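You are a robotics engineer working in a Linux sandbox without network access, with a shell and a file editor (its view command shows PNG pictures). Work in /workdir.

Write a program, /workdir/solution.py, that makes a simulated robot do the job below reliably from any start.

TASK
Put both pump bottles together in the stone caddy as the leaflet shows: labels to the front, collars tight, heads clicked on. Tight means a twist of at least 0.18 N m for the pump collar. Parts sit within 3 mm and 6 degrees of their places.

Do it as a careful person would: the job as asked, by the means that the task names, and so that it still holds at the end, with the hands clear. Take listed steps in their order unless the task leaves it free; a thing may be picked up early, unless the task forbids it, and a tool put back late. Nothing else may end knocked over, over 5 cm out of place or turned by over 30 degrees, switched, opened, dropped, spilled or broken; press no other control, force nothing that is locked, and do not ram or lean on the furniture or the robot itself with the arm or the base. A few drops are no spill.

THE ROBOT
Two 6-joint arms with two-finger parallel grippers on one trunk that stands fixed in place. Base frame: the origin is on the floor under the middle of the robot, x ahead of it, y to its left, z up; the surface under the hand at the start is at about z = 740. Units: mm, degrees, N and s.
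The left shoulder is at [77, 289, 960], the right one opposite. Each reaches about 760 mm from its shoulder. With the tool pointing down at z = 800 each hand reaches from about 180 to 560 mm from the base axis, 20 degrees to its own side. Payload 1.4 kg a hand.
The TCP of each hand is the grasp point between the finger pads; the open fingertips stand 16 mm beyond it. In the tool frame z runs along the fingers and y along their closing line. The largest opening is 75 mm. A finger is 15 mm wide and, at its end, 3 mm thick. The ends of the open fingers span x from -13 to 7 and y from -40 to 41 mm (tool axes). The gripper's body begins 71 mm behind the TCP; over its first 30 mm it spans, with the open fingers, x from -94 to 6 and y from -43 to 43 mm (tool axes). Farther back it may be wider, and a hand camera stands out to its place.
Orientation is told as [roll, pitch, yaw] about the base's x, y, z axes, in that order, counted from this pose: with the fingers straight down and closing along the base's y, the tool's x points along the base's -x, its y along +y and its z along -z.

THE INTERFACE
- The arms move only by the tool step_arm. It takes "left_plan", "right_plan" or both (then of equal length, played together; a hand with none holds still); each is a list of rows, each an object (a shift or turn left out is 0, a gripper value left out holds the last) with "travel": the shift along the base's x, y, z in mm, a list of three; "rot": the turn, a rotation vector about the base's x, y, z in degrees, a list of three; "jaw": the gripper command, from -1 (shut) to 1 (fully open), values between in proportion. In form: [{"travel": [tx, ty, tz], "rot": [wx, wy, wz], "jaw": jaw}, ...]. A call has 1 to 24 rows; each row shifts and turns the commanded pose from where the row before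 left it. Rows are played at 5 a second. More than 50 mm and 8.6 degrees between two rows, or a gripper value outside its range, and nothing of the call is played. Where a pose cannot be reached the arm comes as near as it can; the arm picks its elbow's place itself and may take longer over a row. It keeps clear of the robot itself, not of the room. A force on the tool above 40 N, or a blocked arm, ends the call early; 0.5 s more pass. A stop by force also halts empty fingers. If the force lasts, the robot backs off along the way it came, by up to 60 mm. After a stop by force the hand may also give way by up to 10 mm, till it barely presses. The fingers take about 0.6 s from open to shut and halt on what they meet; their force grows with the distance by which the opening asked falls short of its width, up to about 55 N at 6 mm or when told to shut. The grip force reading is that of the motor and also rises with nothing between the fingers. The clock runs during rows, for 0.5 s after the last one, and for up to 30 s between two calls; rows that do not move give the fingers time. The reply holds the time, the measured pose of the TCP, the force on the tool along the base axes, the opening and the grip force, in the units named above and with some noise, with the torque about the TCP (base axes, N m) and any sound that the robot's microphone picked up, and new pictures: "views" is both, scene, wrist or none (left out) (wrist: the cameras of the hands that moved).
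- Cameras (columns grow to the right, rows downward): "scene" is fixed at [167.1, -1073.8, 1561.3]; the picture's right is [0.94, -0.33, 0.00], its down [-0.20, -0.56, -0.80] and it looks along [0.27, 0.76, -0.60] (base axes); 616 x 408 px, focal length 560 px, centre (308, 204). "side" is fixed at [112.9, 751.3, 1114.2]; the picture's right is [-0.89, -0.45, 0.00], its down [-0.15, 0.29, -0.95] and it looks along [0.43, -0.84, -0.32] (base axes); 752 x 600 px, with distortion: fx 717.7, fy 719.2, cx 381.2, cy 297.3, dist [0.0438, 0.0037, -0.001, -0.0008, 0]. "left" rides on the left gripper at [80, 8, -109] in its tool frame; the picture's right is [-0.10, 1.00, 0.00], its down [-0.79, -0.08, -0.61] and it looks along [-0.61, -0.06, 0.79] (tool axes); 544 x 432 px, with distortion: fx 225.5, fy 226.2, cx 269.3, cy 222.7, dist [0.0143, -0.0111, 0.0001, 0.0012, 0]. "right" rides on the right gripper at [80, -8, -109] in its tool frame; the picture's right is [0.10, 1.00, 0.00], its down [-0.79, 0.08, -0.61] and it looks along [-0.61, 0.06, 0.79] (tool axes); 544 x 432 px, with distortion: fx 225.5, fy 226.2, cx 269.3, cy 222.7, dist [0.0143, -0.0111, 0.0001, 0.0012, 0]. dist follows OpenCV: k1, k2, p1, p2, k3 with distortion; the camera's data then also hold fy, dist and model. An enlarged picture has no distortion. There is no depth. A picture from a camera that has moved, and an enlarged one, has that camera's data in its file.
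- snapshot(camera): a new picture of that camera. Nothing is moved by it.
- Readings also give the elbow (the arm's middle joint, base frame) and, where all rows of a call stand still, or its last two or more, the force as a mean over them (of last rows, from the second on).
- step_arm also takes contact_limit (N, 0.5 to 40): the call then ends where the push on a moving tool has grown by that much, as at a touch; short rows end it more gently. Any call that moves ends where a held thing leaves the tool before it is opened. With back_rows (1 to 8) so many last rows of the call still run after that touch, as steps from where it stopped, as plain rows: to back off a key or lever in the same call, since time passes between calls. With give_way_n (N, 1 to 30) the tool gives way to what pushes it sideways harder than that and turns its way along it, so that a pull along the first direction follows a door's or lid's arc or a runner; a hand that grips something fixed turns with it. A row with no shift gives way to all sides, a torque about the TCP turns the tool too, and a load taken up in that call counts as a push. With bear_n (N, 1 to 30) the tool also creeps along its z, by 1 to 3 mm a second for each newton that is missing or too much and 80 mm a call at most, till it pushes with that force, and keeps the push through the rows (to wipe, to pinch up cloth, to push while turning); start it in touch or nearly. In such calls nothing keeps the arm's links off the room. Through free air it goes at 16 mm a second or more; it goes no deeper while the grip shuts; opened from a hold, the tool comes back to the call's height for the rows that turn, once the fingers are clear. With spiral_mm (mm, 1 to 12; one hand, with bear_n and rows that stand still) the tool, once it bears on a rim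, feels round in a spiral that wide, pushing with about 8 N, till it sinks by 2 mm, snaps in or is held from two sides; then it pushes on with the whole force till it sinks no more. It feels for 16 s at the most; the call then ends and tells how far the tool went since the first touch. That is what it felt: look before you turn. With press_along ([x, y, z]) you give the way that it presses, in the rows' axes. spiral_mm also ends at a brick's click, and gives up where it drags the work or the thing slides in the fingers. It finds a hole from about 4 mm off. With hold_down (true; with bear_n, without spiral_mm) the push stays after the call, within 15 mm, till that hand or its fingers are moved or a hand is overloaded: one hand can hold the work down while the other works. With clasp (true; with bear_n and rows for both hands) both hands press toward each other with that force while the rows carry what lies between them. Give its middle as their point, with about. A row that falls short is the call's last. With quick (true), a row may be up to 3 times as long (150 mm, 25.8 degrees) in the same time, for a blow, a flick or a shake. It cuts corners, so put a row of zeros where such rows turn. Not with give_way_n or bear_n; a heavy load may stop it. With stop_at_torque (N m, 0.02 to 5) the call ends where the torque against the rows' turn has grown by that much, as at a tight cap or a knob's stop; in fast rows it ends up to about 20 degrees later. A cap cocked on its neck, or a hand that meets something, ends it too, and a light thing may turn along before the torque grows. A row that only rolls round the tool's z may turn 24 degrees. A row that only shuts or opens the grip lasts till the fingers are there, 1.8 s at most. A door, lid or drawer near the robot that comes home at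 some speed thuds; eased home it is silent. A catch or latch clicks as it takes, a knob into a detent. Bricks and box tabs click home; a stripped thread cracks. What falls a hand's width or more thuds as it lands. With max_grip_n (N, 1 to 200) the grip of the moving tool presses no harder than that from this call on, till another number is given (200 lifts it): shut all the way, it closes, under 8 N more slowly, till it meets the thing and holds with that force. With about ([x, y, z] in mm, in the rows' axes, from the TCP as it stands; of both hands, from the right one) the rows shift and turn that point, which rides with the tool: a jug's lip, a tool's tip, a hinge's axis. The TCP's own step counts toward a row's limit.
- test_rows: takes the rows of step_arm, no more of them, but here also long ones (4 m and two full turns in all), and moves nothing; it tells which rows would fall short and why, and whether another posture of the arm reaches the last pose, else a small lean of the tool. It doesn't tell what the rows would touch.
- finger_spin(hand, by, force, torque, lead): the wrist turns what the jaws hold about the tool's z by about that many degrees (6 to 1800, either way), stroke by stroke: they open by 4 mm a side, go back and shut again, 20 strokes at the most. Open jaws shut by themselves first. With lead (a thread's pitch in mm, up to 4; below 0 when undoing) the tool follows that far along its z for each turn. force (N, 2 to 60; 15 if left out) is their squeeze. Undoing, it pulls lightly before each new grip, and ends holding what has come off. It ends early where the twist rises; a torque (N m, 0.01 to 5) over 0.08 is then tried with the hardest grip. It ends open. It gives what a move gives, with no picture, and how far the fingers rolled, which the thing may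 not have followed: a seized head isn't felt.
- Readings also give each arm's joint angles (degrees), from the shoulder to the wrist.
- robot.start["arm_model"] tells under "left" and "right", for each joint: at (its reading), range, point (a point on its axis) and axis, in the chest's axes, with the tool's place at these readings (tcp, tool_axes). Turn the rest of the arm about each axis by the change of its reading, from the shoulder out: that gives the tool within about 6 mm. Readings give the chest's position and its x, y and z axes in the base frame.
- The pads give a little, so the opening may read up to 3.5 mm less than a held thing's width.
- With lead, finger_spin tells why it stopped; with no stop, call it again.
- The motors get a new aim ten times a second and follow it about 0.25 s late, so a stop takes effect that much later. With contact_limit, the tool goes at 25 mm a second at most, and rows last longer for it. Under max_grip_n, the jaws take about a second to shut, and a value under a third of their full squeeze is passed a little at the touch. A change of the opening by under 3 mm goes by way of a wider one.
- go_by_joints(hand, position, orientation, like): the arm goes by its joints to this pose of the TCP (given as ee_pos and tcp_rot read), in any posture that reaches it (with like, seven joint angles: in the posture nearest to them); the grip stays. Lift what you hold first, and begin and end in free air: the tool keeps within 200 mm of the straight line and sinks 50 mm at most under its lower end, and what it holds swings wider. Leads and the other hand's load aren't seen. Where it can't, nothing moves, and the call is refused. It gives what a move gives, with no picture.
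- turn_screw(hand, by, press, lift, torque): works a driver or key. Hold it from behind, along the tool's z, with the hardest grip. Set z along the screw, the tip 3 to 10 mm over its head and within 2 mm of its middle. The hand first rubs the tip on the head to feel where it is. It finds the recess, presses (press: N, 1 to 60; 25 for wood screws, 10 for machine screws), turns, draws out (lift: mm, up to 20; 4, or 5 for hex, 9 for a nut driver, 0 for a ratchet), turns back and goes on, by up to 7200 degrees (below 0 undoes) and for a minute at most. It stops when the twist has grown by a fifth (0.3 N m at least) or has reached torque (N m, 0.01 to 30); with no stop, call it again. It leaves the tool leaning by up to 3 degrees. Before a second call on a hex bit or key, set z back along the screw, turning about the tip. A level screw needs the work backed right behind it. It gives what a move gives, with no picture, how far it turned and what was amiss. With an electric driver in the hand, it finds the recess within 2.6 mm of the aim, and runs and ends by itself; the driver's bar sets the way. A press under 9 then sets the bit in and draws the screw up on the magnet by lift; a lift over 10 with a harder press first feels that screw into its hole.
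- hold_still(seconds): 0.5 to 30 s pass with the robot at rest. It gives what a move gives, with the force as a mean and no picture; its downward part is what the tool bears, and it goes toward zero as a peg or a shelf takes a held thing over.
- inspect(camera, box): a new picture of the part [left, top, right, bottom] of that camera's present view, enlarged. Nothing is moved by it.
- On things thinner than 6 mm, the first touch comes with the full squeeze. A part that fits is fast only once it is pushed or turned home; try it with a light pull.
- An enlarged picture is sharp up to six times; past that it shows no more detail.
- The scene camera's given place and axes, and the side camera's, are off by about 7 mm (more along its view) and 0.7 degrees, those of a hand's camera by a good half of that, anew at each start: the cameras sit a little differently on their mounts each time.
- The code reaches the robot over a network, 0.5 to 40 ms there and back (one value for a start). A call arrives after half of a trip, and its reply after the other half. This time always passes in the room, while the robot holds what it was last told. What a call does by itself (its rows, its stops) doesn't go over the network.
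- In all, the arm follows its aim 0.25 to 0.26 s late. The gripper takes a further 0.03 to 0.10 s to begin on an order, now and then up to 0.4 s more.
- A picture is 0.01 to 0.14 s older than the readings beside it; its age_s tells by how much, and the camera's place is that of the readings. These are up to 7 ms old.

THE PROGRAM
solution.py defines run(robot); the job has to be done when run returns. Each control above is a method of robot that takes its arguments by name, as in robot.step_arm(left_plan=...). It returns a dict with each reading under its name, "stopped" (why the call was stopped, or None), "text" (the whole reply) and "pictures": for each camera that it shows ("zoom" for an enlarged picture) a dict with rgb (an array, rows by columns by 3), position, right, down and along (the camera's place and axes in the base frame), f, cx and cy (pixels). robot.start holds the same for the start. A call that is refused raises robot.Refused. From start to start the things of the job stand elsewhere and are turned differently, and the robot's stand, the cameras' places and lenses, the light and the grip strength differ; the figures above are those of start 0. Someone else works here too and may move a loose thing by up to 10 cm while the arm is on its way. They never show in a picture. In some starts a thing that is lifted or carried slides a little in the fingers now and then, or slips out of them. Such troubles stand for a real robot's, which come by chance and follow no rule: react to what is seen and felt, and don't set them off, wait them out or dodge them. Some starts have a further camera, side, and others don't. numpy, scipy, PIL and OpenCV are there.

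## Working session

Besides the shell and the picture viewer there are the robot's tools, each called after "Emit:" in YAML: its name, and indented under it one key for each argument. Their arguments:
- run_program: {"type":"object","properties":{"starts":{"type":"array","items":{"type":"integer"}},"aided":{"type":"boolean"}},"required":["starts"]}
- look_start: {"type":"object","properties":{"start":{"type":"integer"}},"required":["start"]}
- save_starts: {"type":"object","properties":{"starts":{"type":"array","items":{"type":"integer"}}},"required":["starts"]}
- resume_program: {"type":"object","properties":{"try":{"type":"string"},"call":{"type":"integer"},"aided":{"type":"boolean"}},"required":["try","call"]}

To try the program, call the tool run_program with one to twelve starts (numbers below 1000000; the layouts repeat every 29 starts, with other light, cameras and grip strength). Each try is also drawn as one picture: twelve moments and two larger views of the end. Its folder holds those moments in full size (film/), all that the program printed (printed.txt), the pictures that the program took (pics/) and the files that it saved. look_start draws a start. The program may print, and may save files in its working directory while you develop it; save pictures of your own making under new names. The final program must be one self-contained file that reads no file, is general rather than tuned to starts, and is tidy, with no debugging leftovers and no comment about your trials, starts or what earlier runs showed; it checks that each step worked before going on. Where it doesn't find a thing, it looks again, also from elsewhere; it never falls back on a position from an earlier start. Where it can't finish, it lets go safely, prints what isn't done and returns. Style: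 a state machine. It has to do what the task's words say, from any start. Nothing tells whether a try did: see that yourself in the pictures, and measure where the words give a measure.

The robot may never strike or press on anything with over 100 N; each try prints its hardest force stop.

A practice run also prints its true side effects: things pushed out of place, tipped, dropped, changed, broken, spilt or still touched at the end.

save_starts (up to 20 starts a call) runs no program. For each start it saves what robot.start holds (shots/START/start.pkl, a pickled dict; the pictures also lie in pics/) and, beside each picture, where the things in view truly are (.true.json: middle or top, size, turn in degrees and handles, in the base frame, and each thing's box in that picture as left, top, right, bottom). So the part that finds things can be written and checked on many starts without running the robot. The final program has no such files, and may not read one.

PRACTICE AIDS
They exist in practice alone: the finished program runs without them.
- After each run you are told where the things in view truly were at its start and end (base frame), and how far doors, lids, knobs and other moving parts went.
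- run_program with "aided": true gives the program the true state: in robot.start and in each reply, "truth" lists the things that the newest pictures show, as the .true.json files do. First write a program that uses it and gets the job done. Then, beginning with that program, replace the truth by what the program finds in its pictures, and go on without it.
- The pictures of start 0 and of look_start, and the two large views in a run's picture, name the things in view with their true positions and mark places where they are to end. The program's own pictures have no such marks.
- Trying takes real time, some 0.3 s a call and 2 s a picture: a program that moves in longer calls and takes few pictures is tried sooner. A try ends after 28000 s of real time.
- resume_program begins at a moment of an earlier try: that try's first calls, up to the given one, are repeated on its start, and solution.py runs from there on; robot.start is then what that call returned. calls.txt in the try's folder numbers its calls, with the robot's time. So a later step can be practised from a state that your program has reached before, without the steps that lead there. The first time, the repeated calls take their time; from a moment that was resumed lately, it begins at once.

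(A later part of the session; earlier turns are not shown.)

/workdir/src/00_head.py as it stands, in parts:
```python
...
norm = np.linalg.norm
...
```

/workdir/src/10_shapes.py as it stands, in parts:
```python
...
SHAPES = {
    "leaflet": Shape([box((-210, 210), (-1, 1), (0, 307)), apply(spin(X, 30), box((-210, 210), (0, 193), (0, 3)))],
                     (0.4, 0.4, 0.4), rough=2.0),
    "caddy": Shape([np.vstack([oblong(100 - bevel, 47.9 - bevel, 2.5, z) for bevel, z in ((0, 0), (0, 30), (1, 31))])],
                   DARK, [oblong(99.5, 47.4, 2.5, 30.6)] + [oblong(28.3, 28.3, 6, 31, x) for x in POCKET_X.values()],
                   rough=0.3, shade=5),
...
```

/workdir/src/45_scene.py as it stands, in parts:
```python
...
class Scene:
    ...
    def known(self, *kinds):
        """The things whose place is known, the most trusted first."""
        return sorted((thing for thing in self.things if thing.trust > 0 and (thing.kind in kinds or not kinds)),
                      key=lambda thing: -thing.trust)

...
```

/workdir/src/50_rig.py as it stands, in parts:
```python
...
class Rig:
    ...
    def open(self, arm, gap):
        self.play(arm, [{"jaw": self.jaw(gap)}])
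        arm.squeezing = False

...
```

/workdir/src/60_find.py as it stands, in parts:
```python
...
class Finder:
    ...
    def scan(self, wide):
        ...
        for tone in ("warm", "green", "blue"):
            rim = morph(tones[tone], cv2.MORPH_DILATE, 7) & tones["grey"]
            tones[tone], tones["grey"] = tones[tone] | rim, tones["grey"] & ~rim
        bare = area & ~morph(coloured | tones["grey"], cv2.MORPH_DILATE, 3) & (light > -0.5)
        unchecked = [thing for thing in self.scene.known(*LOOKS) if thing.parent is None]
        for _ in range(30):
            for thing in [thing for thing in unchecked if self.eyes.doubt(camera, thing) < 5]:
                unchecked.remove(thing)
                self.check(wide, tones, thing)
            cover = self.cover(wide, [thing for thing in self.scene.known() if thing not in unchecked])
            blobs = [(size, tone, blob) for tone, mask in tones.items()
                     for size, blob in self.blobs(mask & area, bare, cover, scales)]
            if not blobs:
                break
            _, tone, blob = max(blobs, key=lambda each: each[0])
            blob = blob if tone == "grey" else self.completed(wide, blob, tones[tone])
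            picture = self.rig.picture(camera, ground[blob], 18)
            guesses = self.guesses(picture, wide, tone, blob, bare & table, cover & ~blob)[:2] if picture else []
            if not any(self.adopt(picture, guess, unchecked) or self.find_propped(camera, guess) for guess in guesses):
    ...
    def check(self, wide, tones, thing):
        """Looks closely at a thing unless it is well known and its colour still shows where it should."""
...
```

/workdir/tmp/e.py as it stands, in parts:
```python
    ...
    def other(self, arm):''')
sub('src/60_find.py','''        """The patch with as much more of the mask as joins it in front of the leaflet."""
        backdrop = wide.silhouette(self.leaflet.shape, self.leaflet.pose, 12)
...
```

View /workdir/runs/052_start4049/pics/003_scene.png

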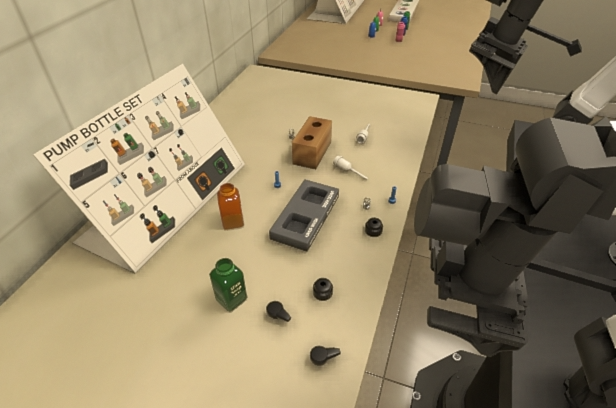

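```bash
cd /workdir; grep KNOWN runs/052_start4049/log.txt | sed -n '1p;2p;3p;4p;8p;30p'; grep -n "caddy" runs/052_start4049/log.txt | grep -v -E "KNOWN" | cut -c1-160 | head -50; cat src/45_scene.py
```

```text
[74 t39 c31] KNOWN {'spring': 1} lea[995  33]t3 sta[ 672 -271]t3 gre[663 252]t3 amb[761  54]t3 bar[ 542 -220]t3 col[492 175]t3 col[434 -29]t3 hea[443 311]t3 bar[ 553 -412]t3 hea[554 259]t3 pis[ 710 -102]t3 pis[ 414 -144]t3 spr[ 470 -102]t3 cad[601 -21]t2? cad[599 -16]t1
[77 t45 c32] KNOWN {'spring': 1} lea[995  33]t3 sta[ 675 -269]t3 gre[665 254]t3 amb[764  56]t3 bar[ 546 -219]t3 col[495 177]t3 col[437 -28]t3 hea[445 313]t3 bar[ 556 -409]t3 hea[556 261]t3 pis[ 713 -100]t3 pis[ 417 -142]t3 spr[ 473 -100]t3 cad[604 -19]t3? cad[602 -15]t1
[81 t52 c32] KNOWN {'spring': 1} lea[995  33]t3 sta[ 673 -269]t3 gre[664 254]t3 amb[762  56]t3 bar[ 543 -219]t3 col[493 177]t3 col[435 -27]t3 hea[444 313]t3 bar[ 554 -409]t3 hea[555 261]t3 pis[ 711 -100]t3 pis[ 415 -141]t3 spr[471 -99]t3 cad[602 -19]t3? cad[600 -14]t1
[83 t54 c33] KNOWN {'spring': 1} lea[995  33]t3 sta[ 673 -269]t3 gre[664 254]t3 amb[762  56]t3 bar[ 543 -219]t3 col[493 177]t3 col[435 -27]t3 hea[444 313]t3 bar[ 554 -409]t3 hea[555 261]t3 pis[ 711 -100]t3 pis[ 415 -141]t3 spr[471 -99]t3 cad[602 -19]t3? cad[600 -14]t1
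[91 t64 c33] KNOWN {'spring': 1} lea[995  33]t3 sta[ 673 -268]t3 gre[664 254]t3 amb[762  56]t3 bar[ 544 -219]t3 col[493 177]t3 col[435 -27]t3 hea[444 313]t3 bar[ 554 -409]t3 hea[555 261]t3 pis[ 711 -100]t3 pis[ 415 -141]t3 spr[471 -99]t3 cad[602 -18]t3? cad[600 -14]t1
[164 t164 c42] KNOWN {'spring': 1} lea[995  33]t3 sta[ 672 -268]t3 gre[663 253]t3 amb[762  56]t3 bar[ 543 -219]t3 col[493 177]t3 col[435 -27]t3 hea[444 313]t3 bar[ 554 -409]t3 hea[554 261]t3 pis[ 711 -100]t3 pis[ 415 -141]t3 spr[471 -99]t3 cad[602 -19]t3? cad[600 -14]t1
6:[5 t3 c5]   blob scene grey [590. -12.] 2919 [('caddy', 15641, 0)]
7:[5 t3 c5]   fit 3 scene caddy m1.00 s1.00 x0 step [ 2.   1.   2.2  0.2 -0.  -0. ] scale 1.9
8:[5 t3 c5]        caddy at [587.9 -11.2 755.5] tilt 0.0 yaw 85.7
12:[7 t3 c6]   blob scene grey [286. 294.] 3166 [('caddy', 7036, 0)]
46:[19 t3 c10]   blob side grey [ 615. -123.] 3036 [('caddy', 10398, 0), ('collar', 1474, 0), ('spring', 374, 0)]
47:[19 t3 c10]   fit 16 side caddy m0.94 s0.98 x2 step [39.3 21.7 13.6 -0.4  0.4  0.4] scale 2.4
48:[19 t3 c10]        caddy at [615.7 -47.7 755.5] tilt 0.1 yaw 85.1
124:[68 t34 c25]   blob right grey [554. -31.] 1875 [('caddy', 11264, 0)]
125:[68 t34 c25]   fit 42 right caddy m0.00 s0.26 x0 step [  6.  -10.4  -8.8  -1.3   2.7   2.5] scale 2.1
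139:[77 t45 c32]   blob right grey [608. -12.] 25087 [('caddy', 20861, 0)]
140:[77 t45 c32]   fit 45 right caddy m1.00 s0.72 x2 step [-0.9  1.6  4.1  0.3 -0.   0.6] scale 1.9
141:[77 t45 c32]        caddy at [604.5 -19.1 755.2] tilt 0.1 yaw 86.0
146:[81 t52 c32]   blob left grey [594. -35.] 20976 [('caddy', 18859, 0)]
147:[81 t52 c32]   fit 46 left caddy m1.00 s0.67 x4 step [-1.5  1.1  2.3 -0.2  0.9  0.3] scale 1.9
148:[81 t52 c32]        caddy at [602.4 -19.  755.2] tilt 0.1 yaw 86.2
162:[89 t62 c33]   fit 47 right caddy m0.85 s0.33 x1 step [-2.2  0.3  0.2  0.2  0.4  0.2] scale 1.9
163:[89 t62 c33]        caddy at [602.7 -18.9 755.2] tilt 0.1 yaw 86.2
178:[98 t77 c34]   fit 48 right caddy m0.86 s0.10 x8 step [ 4.5  4.8  3.8 -0.1 -1.   0.5] scale 2.4
179:[99 t77 c34]   blob right grey [310. -52.] 9597 [('caddy', 10486, 0)]
186:[105 t85 c35]   blob right grey [321. -99.] 15811 [('caddy', 11197, 0), ('collar', 1920, 0), ('head', 1708, 0)]
195:[112 t90 c36]   blob right grey [329. -41.] 12716 [('caddy', 11176, 0), ('collar', 2167, 0), ('head', 1944, 0)]
220:[128 t114 c38]   blob left grey [313.  57.] 12891 [('caddy', 12888, 0), ('collar', 1975, 0), ('head', 1794, 0)]
230:[134 t122 c38]   fit 50 right caddy m0.00 s0.19 x0 step [ 1.7 -0.5 -3.2  0.4 -0.   0.6] scale 2.4
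259:[154 t150 c41]   fit 52 right caddy m0.94 s0.67 x4 step [ 3.2 -1.1  1.3  0.   0.1  0.2] scale 2.3
260:[154 t150 c41]        caddy at [602.3 -19.1 755.2] tilt 0.1 yaw 86.3
289:[174 t182 c42]   fit 53 right caddy m1.00 s0.67 x2 step [ 2.3 -0.6 -1.1  0.  -0.1  0.2] scale 2.0
290:[174 t182 c42]        caddy at [602.3 -18.8 755.2] tilt 0.1 yaw 86.3
# ---------------------------------------------------------------------------- the scene

BOTTLES = ("amber", "green")
PUMP_PARTS = ("barrel", "spring", "piston", "collar", "head")
DARK_KINDS = ("caddy", "collar", "head")
KIT = Counter(("leaflet", "caddy", "stand") + BOTTLES + 2 * PUMP_PARTS)
TRUNK = (np.eye(4), [Block(160, 500, 0, 0, 850)])
FINISHED_BOTTLE = BOTTLE_BLOCKS + [post(21, 96, 170)]
POCKET_FLOOR = 8.0
FULL_TRUST = 3


class Scene:
    """The arms, the cameras and the things, with what hides or blocks what."""

    def __init__(self, start):
        self.belief = belief = Belief()
        self.arms = [Arm(belief, name, start) for name in HANDS]
        self.fixed_cameras = [Camera(belief, None, camera_pose(data), (6, 6, 12, 0.6, 0.6, 0.6), name, data)
                              for name, data in start["pictures"].items() if name in ("scene", "side")]
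        self.things, self.stand_home = [], None
        self.pockets = {side: Frame(belief, None, shift(x=POCKET_X[side], z=POCKET_FLOOR), np.zeros(6))
                        for side in BOTTLES}

    def enlist(self, kind):
        self.things.append(Thing(self.belief, kind))
        return self.things[-1]

    def anchor(self):
        """Ties the pockets to the caddy, and notes where the stand belongs once it is found."""
        for pocket in self.pockets.values():
            pocket.parent = self.best("caddy") or pocket.parent
        stand = self.best("stand")
        if stand and stand.trust > 1 and not self.stand_home:
            self.stand_home = Frame(self.belief, stand, np.eye(4), np.zeros(6))
            self.stand_home.attach(None)

    def known(self, *kinds):
        """The things whose place is known, the most trusted first."""
        return sorted((thing for thing in self.things if thing.trust > 0 and (thing.kind in kinds or not kinds)),
                      key=lambda thing: -thing.trust)

    def best(self, kind):
        return next(iter(self.known(kind)), None)

    def unread(self):
        """The upright things whose lettered side is not yet known."""
        return [thing for thing in self.known()
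                if not thing.is_read and thing.pose[Z, Z] > 0.9 and thing is self.best(thing.kind)]

    def loose(self, *kinds):
        return [thing for thing in self.known(*kinds or ("stand",) + BOTTLES + PUMP_PARTS) if thing.parent is None]

    def lost(self, *kinds):
        return [thing for thing in self.things if thing.trust <= 0 and thing.kind in kinds]

    def missing(self):
        return KIT - Counter(thing.kind for thing in self.known())

    def stand_turn(self, placed):
        """How far the long axis of the stand, in this pose, is turned from the way it belongs."""
        turn = angle(placed[:3, X], (self.stand_home or self.best("stand")).pose[:3, X])
        return min(turn, 180 - turn)

    def stand_goal(self):
        """The pose to which the stand has to go back; None if it is there."""
        stand = self.best("stand")
        if not (stand and self.stand_home):
            return None
        home = self.stand_home.pose
        home = home @ spin(Z, 180 * (angle(home[:3, X], stand.pose[:3, X]) > 90))
        return home if norm(unscrew(inv(home) @ stand.pose)) > 22 else None

    def level_under(self, point):
        """The height of the caddy's top if that is under the point, else of the table."""
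        caddy, block = self.best("caddy"), BLOCKS["caddy"][0]
        return TABLE + block.top * bool(caddy and block_distance(apply(inv(caddy.pose), point) * (1, 1, 0), block) <= 0)

    def other(self, arm):
        return self.arms[arm is self.arms[0]]

    def occlusion(self, camera, kind, place, ignore):
        """A test of which points of a thing at this place, given in the camera's frame, cannot be made out.

        The outline of a dark thing is lost in front of other dark things as well as behind them.
        """
        back = inv(camera.pose)
        middle = apply(back, place)
        dark = kind in DARK_KINDS
        covers = [(other.shape, other.pose, 1.0, dark and other.kind in DARK_KINDS)
                  for other in self.known() if other not in ignore]
        balls = np.zeros((0, 4))
        for arm in self.arms:
            covers += [(shape, placed, 1.0 if camera is arm.camera else 3.0, dark) for shape, placed in arm.outlines()]
            if camera is not arm.camera:
                covers.append((CAMERA_SHAPE, arm.tool.pose, 0.0, dark))
                balls = np.vstack([balls, place_balls(back, arm.link_balls(arm.joints))])
        near = []
        for shape, placed, grow, behind in covers:
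            centre = apply(back @ placed, shape.middle)
            size = sum(math.asin(min(1, radius / norm(place))) for radius, place
                       in ((shape.radius, centre), (SHAPES[kind].radius + 20, middle)))
            if angle(centre, middle) * DEG < size:
                near.append((shape, inv(back @ placed), grow, 3 * behind))

        def hidden(points, outer=True):
            reach = np.clip(points @ balls[:, :3].T / (points * points).sum(1, keepdims=True), 0, 1)
            result = (norm(reach[..., None] * points[:, None] - balls[:, :3], axis=2) < balls[:, 3]).any(1)
            for shape, into, grow, beyond in near:
                result |= shape.hides(into[:3, 3], apply(into, (1 + beyond * outer) * points), grow)
            return result

        return hidden

    def obstacles(self, ignore=()):
        return [TRUNK] + [(thing.pose, thing.blocks) for thing in self.known() if thing not in ignore]

    def lasting(self):
        """The obstacles that are there to stay, now or later."""
        reserved = [(pocket, FINISHED_BOTTLE) for pocket in self.pockets.values()]
        reserved += [(thing, thing.blocks) for thing in self.known("leaflet", "caddy")]
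        reserved.append((self.stand_home, BLOCKS["stand"]))
        return [TRUNK] + [(frame.pose, blocks) for frame, blocks in reserved if frame]

    @staticmethod
    def distances(balls, obstacles, table=TABLE):
        """The distance of each ball to the table or the nearest obstacle, as far as that is under 40 mm."""
        flat = balls.reshape(-1, 4)
        points, radii = np.ascontiguousarray(flat[:, :3]), flat[:, 3]
        room = points[:, 2] - table - radii
        squares = (points * points).sum(1)
        for placed, blocks in obstacles:
            size = max(norm([b.half_x, b.half_y + abs(b.y), max(b.top, -b.foot)]) for b in blocks)
            origin = placed[:3, 3]
            near = np.flatnonzero(squares - 2 * points @ origin + origin @ origin < (size + 40 + radii) ** 2)
            if len(near):
                local = apply(inv(placed), points[near])
                for block in blocks:
                    room[near] = np.minimum(room[near], block_distance(local, block) - radii[near])
        return room.reshape(balls.shape[:-1])
```

```bash
cd /workdir; cat > tmp/dups.py <<'E'
import re,glob,sys,itertools,math
from collections import Counter
KIT=Counter(dict(lea=1,cad=1,sta=1,amb=1,gre=1,bar=2,spr=2,pis=2,col=2,hea=2))
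n=0
for f in sorted(glob.glob('runs/0[3-9]*/log.txt')):
    n+=1
    seen={}
    for line in open(f):
        if 'KNOWN' in line:
            items=re.findall(r'(\w{3})\[\s*(-?\d+)\s+(-?\d+)\]t(\d)(\S*)',line)
            extra=Counter(i[0] for i in items)-KIT
            for k in extra:
                seen.setdefault(k,[]).append((line.split(']')[0],[i[1:] for i in items if i[0]==k]))
            for a,b in itertools.combinations(items,2):
                if a[0]==b[0] and math.hypot(int(a[1])-int(b[1]),int(a[2])-int(b[2]))<25 and a[0] not in extra:
                    seen.setdefault(a[0]+'-near',[]).append((line.split(']')[0],[a[1:],b[1:]]))
    for k,v in seen.items():
        print(f.split('/')[1],k,len(v),v[0],v[-1][0])
print(n)
E
python tmp/dups.py; grep -n "def doubt" -B2 -A12 src/50_rig.py; grep -n "def sight" -A32 src/50_rig.py; grep -n "^class Thing" -A75 src/40_belief.py
```

```text
030_start54 gre 3 ('[69 t42 c28', [('481', '29', '3', ''), ('479', '29', '1', '?')]) [82 t60 c30
032_start1002 bar 4 ('[194 t154 c52', [('570', '-458', '2', ''), ('386', '-368', '2', ''), ('525', '-461', '1', '')]) [212 t172 c54
032_start1002 pis 1 ('[287 t244 c68', [('352', '-370', '1', ''), ('470', '-415', '1', ''), ('487', '-409', '1', '')]) [287 t244 c68
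034_start76 cad 1 ('[65 t38 c30', [('596', '-3', '3', ''), ('266', '-607', '1', '?')]) [65 t38 c30
035_start1002 pis 5 ('[112 t94 c37', [('322', '-374', '3', ''), ('468', '-436', '1', ''), ('334', '-386', '1', '')]) [250 t219 c56
035_start1002 bar 2 ('[219 t189 c52', [('402', '-385', '2', ''), ('540', '-486', '1', ''), ('383', '-374', '1', '')]) [242 t216 c55
035_start1005 amb 5 ('[77 t45 c31', [('537', '-55', '3', ''), ('559', '-9', '1', '?')]) [98 t70 c34
035_start1005 gre 1 ('[77 t45 c31', [('459', '87', '3', '?'), ('462', '105', '1', '?')]) [77 t45 c31
038_start134 cad 2 ('[65 t38 c28', [('601', '-10', '3', ''), ('286', '-654', '1', '?')]) [344 t367 c68
042_start2135 cad 6 ('[96 t85 c54', [('603', '-15', '3', ''), ('277', '-328', '1', '?')]) [191 t199 c93
043_start2161 hea 1 ('[63 t43 c35', [('508', '207', '3', ''), ('501', '117', '3', ''), ('516', '191', '1', '')]) [63 t43 c35
043_start2205 cad 1 ('[65 t42 c34', [('570', '-206', '3', ''), ('228', '-566', '1', '?')]) [65 t42 c34
045_start1015 cad 1 ('[159 t132 c49', [('501', '-42', '3', ''), ('512', '-26', '1', '?')]) [159 t132 c49
045_start1018 sta 48 ('[66 t40 c25', [('575', '-364', '3', ''), ('554', '105', '1', '')]) [311 t403 c128
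045_start1021 bar 3 ('[105 t84 c43', [('789', '-306', '3', ''), ('413', '-524', '3', ''), ('784', '-323', '1', '')]) [114 t108 c46
046_start1018 sta 1 ('[65 t40 c25', [('574', '-364', '3', ''), ('553', '103', '1', '')]) [65 t40 c25
047_start3006 gre 3 ('[80 t42 c27', [('467', '82', '3', ''), ('468', '88', '1', '?')]) [132 t90 c38
047_start3006 amb 1 ('[80 t42 c27', [('545', '-61', '3', ''), ('562', '-31', '1', '?')]) [80 t42 c27
048_start1013 pis-near 1 ('[136 t111 c38', [('657', '-312', '3', ''), ('667', '-306', '2', '')]) [136 t111 c38
048_start1018 bar 6 ('[73 t50 c38', [('705', '-373', '2', ''), ('703', '-371', '1', ''), ('352', '-466', '1', '')]) [98 t75 c44
048_start1018 sta 6 ('[78 t56 c40', [('572', '-368', '3', ''), ('557', '136', '1', '')]) [274 t272 c86
048_start1018 cad 16 ('[89 t64 c41', [('437', '-164', '3', ''), ('436', '-170', '1', '?')]) [274 t272 c86
048_start1021 hea 5 ('[146 t107 c33', [('585', '246', '3', ''), ('379', '242', '3', ''), ('416', '67', '1', '')]) [293 t262 c51
051_start4029 hea 1 ('[677 t829 c111', [('421', '422', '3', ''), ('345', '3', '1', ''), ('362', '-7', '1', '')]) [677 t829 c111
052_start4049 cad 40 ('[74 t39 c31', [('601', '-21', '2', '?'), ('599', '-16', '1', '')]) [198 t213 c45
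203
235-        return True
236-
237:    def doubt(self, camera, thing):
238-        """The greatest standard deviation of the thing's middle across the camera's line of sight."""
239-        sight = apply(inv(thing.pose), camera.pose[:3, 3]) - thing.shape.middle
240-        carry = carried(pose(swing(UP, sight), thing.shape.middle))[:2]
241-        return math.sqrt(np.linalg.eigvalsh(carry @ self.belief.spread(camera, thing) @ carry.T)[-1])
242-
243-    def in_view(self, camera, thing):
244-        """The points of the thing's outline that the camera should see, and their share of the whole."""
245-        placed = inv(camera.pose) @ thing.pose
246-        points, _, outer = thing.shape.contour(inv(placed)[:3, 3], 80)
247-        local = apply(placed, points[outer])
248-        pixels = camera.f * local[:, :2] / np.maximum(local[:, 2:], 1) + camera.centre
249-        seen = (local[:, 2] > 30) & (pixels > 0).all(1) & (pixels < camera.size).all(1)
220:    def sight(self, picture, thing):
221-        """True if the thing is seen about where it should be, False if it is not, None if the picture does not tell."""
222-        fit = self.trial(picture, thing)
223-        if thing.kind == "head" and not any(thing is arm.held for arm in self.scene.arms):
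224-            fit = self.find_spout(picture, thing, fit)
225-        doubt = self.doubt(picture.camera, thing)
226-        if fit.share < 0.2:
227-            if fit.share > 0.08 and fit.match > 0.8 and fit.surprise < 6 and doubt < 2:
228-                fit.absorb()
229-            return None
230-        if fit.match < 0.45 or fit.surprise > 30:
231-            return False
232-        if fit.match < (thing.shape.sure if doubt < 8.5 else thing.shape.clear):
233-            return None
234-        fit.absorb()
235-        return True
236-
237-    def doubt(self, camera, thing):
238-        """The greatest standard deviation of the thing's middle across the camera's line of sight."""
239-        sight = apply(inv(thing.pose), camera.pose[:3, 3]) - thing.shape.middle
240-        carry = carried(pose(swing(UP, sight), thing.shape.middle))[:2]
241-        return math.sqrt(np.linalg.eigvalsh(carry @ self.belief.spread(camera, thing) @ carry.T)[-1])
242-
243-    def in_view(self, camera, thing):
244-        """The points of the thing's outline that the camera should see, and their share of the whole."""
245-        placed = inv(camera.pose) @ thing.pose
246-        points, _, outer = thing.shape.contour(inv(placed)[:3, 3], 80)
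247-        local = apply(placed, points[outer])
248-        pixels = camera.f * local[:, :2] / np.maximum(local[:, 2:], 1) + camera.centre
249-        seen = (local[:, 2] > 30) & (pixels > 0).all(1) & (pixels < camera.size).all(1)
250-        seen[seen] = ~self.scene.occlusion(camera, thing.kind, thing.middle, [thing])(local[seen])
251-        return apply(camera.pose, local[seen]), seen.sum() / max(len(seen), 1)
252-
206:class Thing(Frame):
207-    """A thing of the job. Its origin is at its foot, z is its axis and -y its front.
208-
209-    trust counts the looks that found it against those that did not. fronts are the turns about its axis
210-    at which its lettered side may yet be.
211-    """
212-
213-    def __init__(self, belief, kind):
214-        super().__init__(belief, None, np.eye(4), np.zeros(6))
215-        self.kind, self.shape, self.blocks = kind, SHAPES[kind], BLOCKS[kind]
216-        self.trust, self.fronts = 0, [0]
217-        balls = []
218-        for block in self.blocks:
219-            half = min(block.half_x, block.half_y)
220-            radius = block.corner + math.hypot(half - block.corner, block.half_y - block.corner)
221-            levels = np.linspace(block.foot, block.top, 3 + int((block.top - block.foot) / max(radius, 10)))
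222-            along = np.linspace(half - block.half_x, block.half_x - half, round(block.half_x / half))
223-            balls += [(x, block.y, z, radius) for z in levels[1:-1] for x in along]
224-        self.balls = np.array(balls)
225-
226-    @property
227-    def middle(self):
228-        return apply(self.pose, self.shape.middle)
229-
230-    @property
231-    def is_read(self):
232-        return len(self.fronts) == 1
233-
234-    def put(self, parent, local, spread):
235-        """Forgets where the thing was. The spread is along and about the room's axes, at its middle."""
236-        self.parent, self.local = parent, local
237-        self.fade(0)
238-        self.unsettle(spread)
239-
240-    def lay(self, placed, spread, turn):
241-        """The thing rests in this pose, within a spread of its place and of its turn."""
242-        rocking = ROCKING.get(self.kind, 0.3)
243-        self.put(None, placed, (spread, spread, 0.2 + rocking / 3, rocking, rocking, turn))
244-
245-    def settled(self):
246-        """The way of resting that is nearest to the present attitude, and the attitude that goes with it."""
247-        rolls = spin(Z, np.arange(0, 360, ROLL_STEPS.get(self.kind, 1)))
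248-        downs = apply(pose(self.pose) @ rolls, unit(RESTS[self.kind]))
249-        roll, way = np.unravel_index(downs[..., 2].argmin(), downs.shape[:2])
250-        return RESTS[self.kind][way], pose(swing(downs[roll, way], -UP) @ self.pose[:3, :3])
251-
252-    def turn_frame(self, degrees):
253-        """Turns the frame about the axis without moving the thing."""
254-        carry, covariance = carried(spin(Z, degrees)), self.belief.covariance
255-        self.local = self.local @ spin(Z, degrees)
256-        covariance[self.block] = carry @ covariance[self.block]
257-        covariance[:, self.block] = covariance[:, self.block] @ carry.T
258-
259-    def unsettle(self, spread):
260-        self.loosen(spread, shift(*self.middle))
261-
262-    def stir(self, spread, turn):
263-        """Adds doubt about the place and the turn of a thing on the table."""
264-        rocking = min(ROCKING.get(self.kind, 0), 2 * turn)
265-        self.unsettle((spread, spread, 0, rocking, rocking, turn))
266-
267-
```

```bash
cd /workdir; cat > tmp/dups2.py <<'E'
import re,glob,sys,itertools,math
for f in sorted(glob.glob('runs/0[3-9]*/log.txt')):
    seen={}
    for line in open(f):
        if 'KNOWN' in line:
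            items=re.findall(r'(\w{3})\[\s*(-?\d+)\s+(-?\d+)\]t(\d)(\S*)',line)
            for a,b in itertools.combinations(items,2):
                d=math.hypot(int(a[1])-int(b[1]),int(a[2])-int(b[2]))
                if a[0]!=b[0] and 'lea' not in (a[0],b[0]) and min(a[3],b[3])<'3' and d<(70 if 'cad' in (a[0],b[0]) else 45 if 'sta' in (a[0],b[0]) else 25):
                    seen.setdefault((a[0],b[0]),[]).append((line.split(']')[0],a[1:],b[1:]))
    for k,v in seen.items():
        print(f.split('/')[1],k,len(v),v[0],v[-1][0])
E
python tmp/dups2.py | cut -c1-170; sed -n '274,620p' src/70_job.py
```

```text
032_start1009 ('cad', 'bar') 1 ('[159 t128 c42', ('545', '4', '3', ''), ('485', '-8', '2', '')) [159 t128 c42
045_start1018 ('amb', 'sta') 8 ('[66 t40 c25', ('543', '75', '3', ''), ('554', '105', '1', '')) [120 t102 c46
046_start1018 ('amb', 'sta') 1 ('[65 t40 c25', ('543', '75', '3', ''), ('553', '103', '1', '')) [65 t40 c25
048_start1014 ('cad', 'amb') 14 ('[169 t127 c36', ('513', '-112', '3', ''), ('505', '-117', '2', '?')) [378 t589 c319
048_start1016 ('cad', 'amb') 1 ('[222 t166 c41', ('568', '-206', '3', ''), ('536', '-226', '2', '')) [222 t166 c41
048_start1021 ('col', 'hea') 3 ('[156 t122 c36', ('419', '71', '1', ''), ('416', '67', '1', '')) [293 t262 c51
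        thing.loosen((0, 0, 0, 0, 0, 3.5))
        if thing in self.stack:
            self.eyes.find_held(arm)
            return self.press
        self.lift()
        self.eyes.find_held(arm)
        return self.carry

    def carry(self):
        """Takes the part over its goal; if it sits otherwise in the fingers than planned, the plan is made anew."""
        _, arm, thing, hold, grip, goal, final = self.move
        gripped = shift(z=hold.height)
        if goal is None or norm(unscrew(inv(gripped) @ grip @ thing.local @ gripped)) > 7:
            self.patience -= 1
            move = self.planner.replan(self.move, self.socket.pose)
            if not move or self.patience <= 0:
                raise Setback(f"there is no place for the {thing.kind} in this grip")
            self.move = move
            return self.carry
        low_way = self.planner.skim(arm, thing, grip, goal) if thing.kind == "stand" else None
        if low_way is None:
            self.travel(arm, arm.joints_for(aloft(goal @ grip, FITTINGS[thing.kind].clear + 18 if final else HOVER)))
        else:
            self.rig.drive(arm, low_way, STAND_PACE)
        before = thing.local
        if not self.eyes.find_held(arm) and final:
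            self.move = self.move._replace(goal=None, final=False)
            return self.carry
        if norm(rotvec(inv(before) @ thing.local)) > 5:
            return self.carry
        return self.insert if final else self.set_down

    def set_down(self):
        _, arm, thing, _, _, goal, _ = self.move
        self.rig.settle(arm, aloft(goal @ inv(thing.local), 7), tries=2)
        thing.loosen((1, 0.2, 1, 0.3, 2, 0.3), arm.tool.pose @ shift(*PAD))
        self.eyes.look(arm.camera, thing)
        self.rig.glide(arm, shift(z=-0.8) @ goal @ inv(thing.local), 0.1, touching=True)
        if thing.kind == "stand":
            self.rig.load(arm, -STAND_WEIGHT, thing.middle)
        self.release()
        thing.lay(resting(thing.kind, thing.settled()[1], thing.middle), 3, 4)
        if not self.sees(thing):
            raise self.lose(thing, "did not stay where it was put")
        return self.take_stock

    # ---- fitting

    def over_socket(self, height, offset=(0, 0), sway=0.0):
        """The tool pose that holds the part at this height, in line with the mouth of its host till it is in."""
        thing = self.arm.held
        host, back = self.host(thing), inv(self.socket.pose)
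        mouth = apply(back @ host.pose, [0, 0, host.blocks[-1].top])[:2] * (host.kind != "caddy")
        mouth *= np.clip((height - FITTINGS[thing.kind].gate + 16) / 8, 0, 1)
        turn = self.front if thing.kind in FACING else heading((back @ self.move.goal)[:3, X])
        return self.socket.pose @ shift(*(mouth + offset), height) @ spin(Z, turn + sway) @ inv(thing.local)

    def line_up(self, height, cameras):
        """Sees the part and its host in the same pictures, and holds the one over the other."""
        arm, thing = self.arm, self.arm.held
        host = self.host(thing)
        others = [part for part in self.stack[:2] if part is not host]
        self.rig.glide(arm, self.over_socket(height + 3))
        thing.loosen((0.5, 0.1, 0.5, 0.3, 1, 0.3), arm.tool.pose @ shift(*PAD))
        verdicts = [self.eyes.look(camera, host, thing, *others[1:], also=others[:1]) for camera in cameras]
        for part, seen in zip((host, thing), zip(*verdicts)):
            if verdict(seen) is False:
                part.unsettle((0.8, 0.8, 0.6, 0.3, 0.3, 0.3))
                raise Setback(f"the {part.kind} is not seen where it should be")
        self.rig.settle(arm, self.over_socket(height))

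    def circle_down(self, top, bottom, snags):
        """Lowers the part, circling so that it finds its way in; it ends in the middle.

        After snags it goes more slowly and in wider circles, and a bottle is turned to and fro as well.
        """
        kind, count = self.arm.held.kind, 24 if snags else 12
        turns = np.arange(1, count + 1) * 2 * math.pi / 4.4
        offsets = (0.5 + 0.6 * snags) * np.c_[np.cos(turns), np.sin(turns)] * (turns < turns[-1])[:, None]
        sways = min(3 * snags, 7) * (kind in BOTTLES) * np.sin(np.linspace(0, 4 * math.pi, count + 1)[1:])
        tools = [self.over_socket(*step) for step in zip(np.linspace(top, bottom, count + 1)[1:], offsets, sways)]
        self.rig.trace(self.arm, tools, 2.5 * (kind == "head"))

    def insert(self):
        """Lowers the part bit by bit; where it sits on a rim it is lifted, lined up again and circled more widely."""
        thing, caddy = self.arm.held, self.scene.pockets[self.side].parent
        fitting = FITTINGS[thing.kind]
        caddy.stir(1, 0.5)
        self.line_up(fitting.clear + 12, self.cameras[:1])
        height, snags = fitting.gate + 3, 0
        self.line_up(height, self.cameras)
        for _ in range(12):
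            lower = max(height - (7.5 if snags else 9), fitting.release)
            last = lower == fitting.release
            self.circle_down(height, lower, snags)
            caddy.stir(snags, snags / 2)
            if self.height(thing) < lower + 3 + last * min(snags, 2) and (thing.kind != "head" or self.click()):
                if last:
                    self.release()
                    return self.confirm
                height, snags = lower, 0
            elif snags < 4:
                height, snags = fitting.gate + 3 if thing.kind == "head" else self.height(thing) + 2.5, snags + 1
                thing.loosen((0.5, 0.2, 0.5, 1.5, 2.5, 1.5), self.arm.tool.pose @ shift(*PAD))
                thing.loosen((0, 0, 0, 0, 0, 3))
                self.line_up(height, self.cameras[::-1])
            else:
                break
        raise Setback(f"the {thing.kind} does not go in")

    def click(self):
        """Pushes the held head straight down its stem, harder and harder; True once it is heard to snap on."""
        arm, head = self.arm, self.arm.held
        self.rig.glide(arm, self.over_socket(self.height(head)), 0.3, touching=True)
        for force in range(4, 30, 3):
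            if head in self.clicked or self.rig.snapped:
                break
            self.rig.push(arm, arm.joints_for(self.over_socket(self.height(head))), -force, head.pose[:3, 3])
        self.rig.drive(arm, [arm.joints_for(self.over_socket(self.height(head)))], 0.2, touching=True)
        if self.rig.snapped:
            self.clicked.add(head)
        return head in self.clicked

    def press(self):
        """Turns a head that is on its stem to the front, and clicks it on if it is not yet."""
        self.click()
        self.release()
        return self.confirm

    def is_in_socket(self, thing, heights=None):
        """Measures how the part sits; False if it is not seen. A spring in its place is hidden by the barrel."""
        fitting = FITTINGS[thing.kind]
        heights = heights or [*np.arange(fitting.seat, fitting.gate + 4, 4)] + [SUNK_HEIGHT] * (thing.kind == "piston")
        seen = self.eyes.gauge(self.cameras, thing, self.socket, heights, self.stack[:1] or [self.host(thing)])
        return bool(seen) or (thing.kind == "spring" and self.height(thing) < fitting.seat + 1)

    def is_seated(self, thing):
        return (abs(self.height(thing) - FITTINGS[thing.kind].seat) < (8 if thing.kind == "head" else 4)
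                and angle(thing.pose[:3, Z], self.socket.pose[:3, Z]) < 6)

    def confirm(self):
        """Sees whether the part has come to rest in its place; if it seems not, looks again from elsewhere."""
        thing = self.part
        if not (self.is_in_socket(thing) and self.is_seated(thing)):
            thing.attach(None)
            self.look_at_socket(thing.kind)
            if not self.is_in_socket(thing):
                raise self.lose(thing, "is not seen in its place")
        if thing not in self.stack:
            if not self.is_seated(thing):
                thing.attach(None)
                if thing.kind == "piston" and self.height(thing) < SUNK_HEIGHT + 5:
                    raise self.lose(self.stack[-1], "is not under its piston")
                raise Setback(f"the {thing.kind} does not sit right")
            if thing.kind in BOTTLES and self.finder.is_misread(self.cameras, thing):
                thing.attach(None)
                thing.fronts = all_fronts(thing)
                raise Setback(f"the label of the {thing.kind} bottle is not at the front")
            self.stack.append(thing)
            self.advance()
        if thing.kind == "head" and self.askew(thing) < 3 and (
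                thing in self.clicked or self.height(thing) < FITTINGS["head"].seat + 1.2):
            self.fast.add(thing)
        return self.take_stock

    def twist(self, arc, at, degrees, torque, pace):
        """Turns the collar stroke by stroke along the arc of grips, from the one that the open hand is at.

        Returns the grip that the hand ends at, how far the collar turned, and whether the torque stopped it.
        """
        arm, hold, turned = self.arm, HOLDS["collar"][0], 0.0
        step = rotvec(arc[1] @ inv(arc[0]))[2]
        while True:
            falls = [shift(z=TIGHT_HEIGHT + 2.5 + THREAD_PITCH * step * index / 360) for index in range(len(arc))]
            postures = arm.joints_for(self.socket.pose @ falls @ arc)
            self.rig.drive(arm, postures[at::-1])
            self.rig.settle(arm, arm.tool_at(postures[0]), tries=2)
            self.rig.grip(arm, hold.force)
            if abs(arm.gap - hold.width) > 3:
                raise Setback("the fingers did not close on the collar")
            last = min(len(arc), 1 + math.ceil((degrees - turned) / abs(step)))
            stopped = self.rig.drive(arm, postures[1:last], pace, touching=True, stop_at_torque=torque)
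            at = norm(postures - arm.joints, axis=1).argmin()
            turned += abs(step) * (at if stopped else last - 1)
            self.rig.open(arm, hold.width + hold.room)
            if stopped or turned >= degrees - 1:
                return at, turned, "torque" in str(stopped)

    def tighten(self):
        """Screws the collar down till it holds the torque twice over; one that binds too high is undone again."""
        collar, hold = self.stack[-1], HOLDS["collar"][0]
        arm, arc, entries = self.planner.stroke(collar, self.socket.pose @ shift(z=TIGHT_HEIGHT + 2.5))

        def around(index, above):
            return self.socket.pose @ shift(z=TIGHT_HEIGHT + 2.5 + above) @ arc[index]

        self.travel(arm, arm.joints_for(around(entries[0], 70)), hold.width + hold.room)
        self.scene.pockets[self.side].parent.stir(1, 0.5)
        for above in (35, 0):
            if not verdict(self.eyes.look(arm.camera, self.socket, collar)):
                raise Setback("the collar is not seen where it should be")
            self.rig.glide(arm, around(entries[0], above))
        self.eyes.look(arm.camera, collar)
        at, turned, tight = entries[0], 0.0, False
        for _ in range(4):
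            if not tight and turned < 1.4 * THREAD_TURN:
                at, more, stopped = self.twist(arc, at, 1.5 * THREAD_TURN - turned, TIGHT_TORQUE, 0.8)
                at, last, tight = self.twist(arc, at, 24, TIGHT_TORQUE + 0.05, 0.2) if stopped else (at, 0, False)
                turned += more + last
        high = self.is_in_socket(collar, [TIGHT_HEIGHT, TIGHT_HEIGHT + 4]) and self.height(collar) > TIGHT_HEIGHT + 1.8
        if tight and high:
            at = len(arc) - 1 - self.twist(arc[::-1], len(arc) - 1 - at, turned + 120, 2 * TIGHT_TORQUE, 0.6)[0]
        way_out = entries[abs(entries - at).argmin()]
        way_back = np.linspace(at, way_out, 1 + abs(at - way_out)).round().astype(int)
        self.rig.drive(arm, arm.joints_for(around(way_back, 0)))
        self.rig.rise(arm, 70)
        if high or not tight:
            raise Setback("the collar did not come down tight")
        self.fast.add(collar)
        self.advance()
        return self.take_stock

    # ---- ending

    def recover(self):
        """Gets the hand clear, and takes stock of what it holds and of what lies where.

        An empty arm that is in free air and near one of its limits is not taken any nearer to it.
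        """
        arm, caddy = self.arm, self.scene.best("caddy")
        self.rig.relax(arm)
        self.rig.play(arm, [{}])
        if arm.held and arm.gap < EMPTY_GAP:
            self.lose(arm.held, "left the hand")
        if not arm.held and arm.squeezing:
            self.rig.open(arm, arm.gap + 12)
        if arm.held or arm.leeway(arm.joints) > 4 or self.planner.room(arm) < 15:
            self.lift()
        if caddy:
            caddy.stir(3, 1.5)
            if verdict([self.eyes.look(camera, caddy)[0] for camera in self.cameras]) is False:
                caddy.stir(12, 5)
                caddy.trust *= bool(verdict([self.eyes.look(camera, caddy)[0] for camera in self.cameras]))
        for camera in self.cameras[::-1]:
            self.finder.scan(self.rig.picture(camera))
        if not arm.held:
            return self.take_stock
        ready = self.eyes.find_held(arm) and self.scene.best("caddy") and not self.scene.unread()
        self.move = self.move._replace(goal=None, final=self.move.final and ready and self.planner.unrest < 1.5)
        return self.carry

    def review(self):
        """A last look at both bottles, with the hands out of the way."""
        self.travel(self.arm, self.arm.rest, FULL_GAP)
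        for side, (bottle, *_, head) in self.stacks.items():
            self.side = side
            head.unsettle((0.3, 0.3, 1, 0, 0, 2))
            seen = verdict([self.eyes.look(camera, head, bottle)[0] for camera in self.scene.fixed_cameras])
            if seen and self.askew(head) > 4.2:
                self.fast.remove(head)
                return self.take_stock
        return self.finish

    def finish(self):
        """Puts down what is held, takes the hands away, and tells what is not done."""
        for arm in (self.arm, self.scene.other(self.arm)):
            with contextlib.suppress(Setback, self.robot.Refused):
                if arm.held:
                    self.let_go(arm)
            with contextlib.suppress(Setback, self.robot.Refused):
                self.go(arm, arm.rest)
        undone = [f"the {kind} is not in place on the {side} side" for side, stack in self.stacks.items()
                  for kind in ("bottle", *PUMP_PARTS)[len(stack):]]
        undone += [f"the {part.kind} of the {side} bottle is not fast" for side, stack in self.stacks.items()
                   for part in stack if part.kind in ("collar", "head") and part not in self.fast]
        if self.scene.stand_goal() is not None:
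            undone.append("the stand is not back in its place")
        print("Not done: " + "; ".join(undone) + "." if undone else "Both pump bottles are put together.")

    def let_go(self, arm):
        """Lowers the held thing, over a free place if one can be reached, till it touches down."""
        with contextlib.suppress(Setback):
            move = self.planner.replan(self.move._replace(goal=None, final=False), None)
            if move:
                self.travel(arm, arm.joints_for(aloft(move.goal @ move.grip, HOVER)))
        clearance = apply(arm.held.pose, arm.held.shape.points)[:, 2].min() - TABLE
        self.rig.glide(arm, shift(z=-clearance) @ arm.tool.pose, touching=True, contact_limit=20)
        self.release()


def run(robot):
    Job(robot).run()
```

```bash
cd /workdir; cat > tmp/s.py <<'E'
from dev.sub import *
sub('src/45_scene.py','''    def anchor(self):''','''    def weed(self):
        """Of two like things that would fill the same space, forgets the one that is trusted less."""
        for thing, double in itertools.combinations([each for each in self.known() if each.parent is None], 2):
            if double.kind == thing.kind and norm(double.middle - thing.middle) < thing.shape.radius / 2:
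                double.trust = 0

    def anchor(self):''')
sub('src/60_find.py','''                self.check(wide, tones, thing)
        self.scene.anchor()''','''                self.check(wide, tones, thing)
        self.scene.weed()
        self.scene.anchor()''')
E
python -m tmp.s; cat > tmp/s.py <<'E'
from dev.ld import *
for k,s in SHAPES.items(): print(k, round(s.radius,1), s.middle)
E
python -m tmp.s; grep -n -E "MOVE|SETBACK" runs/052_start4046/log.txt | cut -c1-200 | head -8; grep -n -B22 -A14 SETBACK runs/052_start4046/log.txt | cut -c1-230
```

```text
leaflet 273.3 [  0.    82.82 153.5 ]
caddy 111.0 [ 0.   0.  15.5]
stand 87.0 [ 0.  0. 38.]
amber 63.0 [ 0.  0. 54.]
green 63.0 [ 0.  0. 54.]
barrel 54.6 [ 0.  0. 53.]
spring 15.4 [ 0.  0. 13.]
piston 25.9 [ 0.  0. 24.]
collar 25.2 [ 0.    0.   14.65]
head 29.1 [  0.  -10.5  12.5]
128:[60 t33 c25] MOVE stand green right hold 0 cost 18.87 final False lean 42.0 from [ 673. -425.  778.] to [ 551. -524.] pick [-13.  63.  55.  22. -10.  -9.]
154:[77 t54 c26] MOVE stand green right hold 0 cost 18.87 final False lean 42.0 from [ 569. -523.  798.] to [ 551. -524.] pick [-31.  38. 112. -29. -28. -14.]
156:[77 t54 c26] MOVE stand green right hold 0 cost 0.99 final False lean 20.58 from [ 569. -523.  798.] to [ 551. -524.] pick [-28.  41.  89.  12. -19. -21.]
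159:[78 t57 c26] SETBACK carry the right hand was held back
176:[90 t60 c27] MOVE stand green right hold 0 cost 2.26 final False lean 13.54 from [ 554. -522.  813.] to [ 551. -464.] pick [-25.  59.  43.  61. -11. -23.]
193:[100 t72 c30] MOVE barrel green right hold 5 cost 13.88 final False lean 126.0 from [ 771. -456.  752.] to [ 436. -185.] pick [-12.  80.  41.   9.   2.  43.]
227:[121 t97 c32] MOVE green green right hold 0 cost 1.15 final True lean 56.0 from [592.  55. 794.] to [ 586. -215.] pick [40. 59. 61. 11. 28. 23.]
341:[173 t150 c35] MOVE stand amber right hold 0 cost 4.45 final False lean 36.0 from [ 552. -463.  778.] to [ 674. -423.] pick [-16.  41.  91.  14.   7.  12.]
137-[66 t43 c26]     right 1 rows [-0.1  0.1 -0.8]  -> [ 669.8 -415.7  835.3] F [-9.2  1.9 -0.2] T [-0.04, -0.03, 0.03] gap 66.9 0.1  right joints allow a turn about the tool's z of: [130.0, -110.0]
138-[67 t44 c26]     right 1 rows [ 0.2 -0.1  0.4]  -> [ 671.3 -416.1  836.6] F [-3.9  1.6  1. ] T [-0.01, 0.01, 0.02] gap 66.9 0.0  right joints allow a turn about the tool's z of: [130.0, -110.0]
139-[68 t44 c26]     right 1 rows [-0.4  0.1 -0.1]  -> [ 670.4 -414.9  834.3] F [ 3.7 -1.2  0.1] T [0.0, 0.03, 0.01] gap 66.9 0.2  right joints allow a turn about the tool's z of: [130.0, -110.0]
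140-[69 t46 c26]     right 3 rows [ -0.1  -0.4 -16.2]  -> [ 670.8 -416.1  820.8] F [-0.2  0.   0.8] T [0.01, 0.03, 0.01] gap 66.9 0.1  right joints allow a turn about the tool's z of: [130.0, -110.0]
141-[70 t46 c26]   fit 49 right stand m0.99 s0.93 x2 step [-1.   0.5  0.7 -0.1  0.2 -0.2] scale 2.6
142-[70 t46 c26]        stand at [ 673.  -424.   777.9] tilt 0.1 yaw 90.1
143-[71 t46 c26]     right 1 rows [-0.5 -0.7 -3.1]  -> [ 670.  -416.6  816.9] F [ 5.1 -1.2 -0.1] T [0.01, 0.06, 0.02] gap 66.9 0.0  right joints allow a turn about the tool's z of: [130.0, -110.0]
144-[71 t46 c26] == grasp
145-[72 t48 c26]     right 1 rows [0 0 0] {'max_grip_n': 200} -> [ 669.3 -416.4  818.4] F [-3.8  0.9  2.1] T [-0.09, 0.28, 0.01] gap 49.5 54.3  right joints allow a turn about the tool's z of: [130.0, -110.0]
146-[73 t50 c26]     right 5 rows [ 9.6 -1.7 12.7]  -> [ 671.3 -415.7  820.5] F [-6.7  0.9 -1.8] T [0.16, 0.07, 0.06] gap 49.4 53.0  right joints allow a turn about the tool's z of: [130.0, -110.0]
147-[74 t51 c26]     right 3 rows [ 0.1  0.2 20. ]  -> [ 671.  -416.   835.5] F [-1.9  0.3 -5.2] T [0.01, -0.02, -0.01] gap 49.2 52.5  right joints allow a turn about the tool's z of: [130.0, -110.0]
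148-[75 t51 c26]   fit 50 right stand m0.99 s0.92 x2 step [ 1.  -8.   4.  -4.2  0.1 -0. ] scale 2.4
149-[75 t51 c26]        stand at [ 675.8 -424.3  793.4] tilt 3.7 yaw 89.9
150-[75 t51 c26] == carry
151-[76 t54 c26]     right 15 rows [-120.6  -98.5    0.6]  -> [ 549.2 -514.   837.9] F [ 1.2 -0.2 -4.6] T [-0.05, 0.14, -0.05] gap 45.6 53.4  right joints allow a turn about the tool's z of: [140.0, -90.0]
152-[77 t54 c26]   fit 51 right stand m0.62 s0.88 x24 step [  0.1 -26.    2.2 -17.8   0.   -0.2] scale 2.5
153-[77 t54 c26]        stand at [ 568.8 -522.6  798. ] tilt 21.7 yaw 88.9
154-[77 t54 c26] MOVE stand green right hold 0 cost 18.87 final False lean 42.0 from [ 569. -523.  798.] to [ 551. -524.] pick [-31.  38. 112. -29. -28. -14.]
155-[77 t54 c26] == carry
156-[77 t54 c26] MOVE stand green right hold 0 cost 0.99 final False lean 20.58 from [ 569. -523.  798.] to [ 551. -524.] pick [-28.  41.  89.  12. -19. -21.]
157-[77 t54 c26] == carry
158-[78 t57 c26]     right 11 rows [-0.2 -1.7  1.2]  -> [ 555.2 -516.7  847.8] F [-6.8  3.4 -5.7] T [0.03, 0.04, -0.01] gap 45.6 52.9  right joints allow a turn about the tool's z of: [140.0, -90.0]
159:[78 t57 c26] SETBACK carry the right hand was held back
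160-[78 t57 c26] == recover
161-[80 t59 c26]     right 1 rows [0 0 0]  -> [ 550.8 -515.   844.3] F [-1.2  0.4 -3.3] T [0.01, 0.06, 0.0] gap 45.6 53.4  right joints allow a turn about the tool's z of: [140.0, -90.0]
162-[81 t60 c26]     right 2 rows [-4.2  1.6 16.5]  -> [ 547.3 -513.9  859.4] F [-7.3  3.8 -6. ] T [0.0, 0.0, 0.03] gap 45.6 53.2  right joints allow a turn about the tool's z of: [140.0, -90.0]
163-[82 t60 c26]   fit 52 right caddy m1.00 s0.31 x1 step [-2.5 -1.6  1.1  0.   0.1  0.4] scale 5.3
164-[82 t60 c26]        caddy at [ 574.6 -162.9  755.6] tilt 0.0 yaw -79.8
165-[83 t60 c26]   fit 53 scene caddy m0.76 s0.99 x3 step [-1.3  2.7  3.1  0.1  0.2 -0.1] scale 2.3
166-[83 t60 c26]        caddy at [ 577.8 -163.3  755.6] tilt 0.0 yaw -80.0
167-[84 t60 c26]   fit 54 side caddy m0.92 s1.00 x1 step [-0.  -0.9  0.3 -0.4  0.   0.1] scale 3.2
168-[84 t60 c26]        caddy at [ 577.7 -163.1  755.6] tilt 0.1 yaw -80.0
169-[87 t60 c27]   fit 55 scene barrel m0.80 s1.00 x12 step [-2.2 -4.   3.5 -0.1 -0.8 -0.2] scale 2.3
170-[87 t60 c27]        barrel at [ 770.7 -454.9  751.8] tilt 83.7 yaw 42.4
171-[88 t60 c27]   blob scene grey [269.  -7.] 446 []
172-[90 t60 c27]   fit 56 right stand m0.86 s0.87 x7 step [-0.1 -8.5 -2.5 -7.3  0.  -0.2] scale 2.5
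173-[90 t60 c27]        stand at [ 554.5 -521.7  812.9] tilt 6.9 yaw 89.5
```

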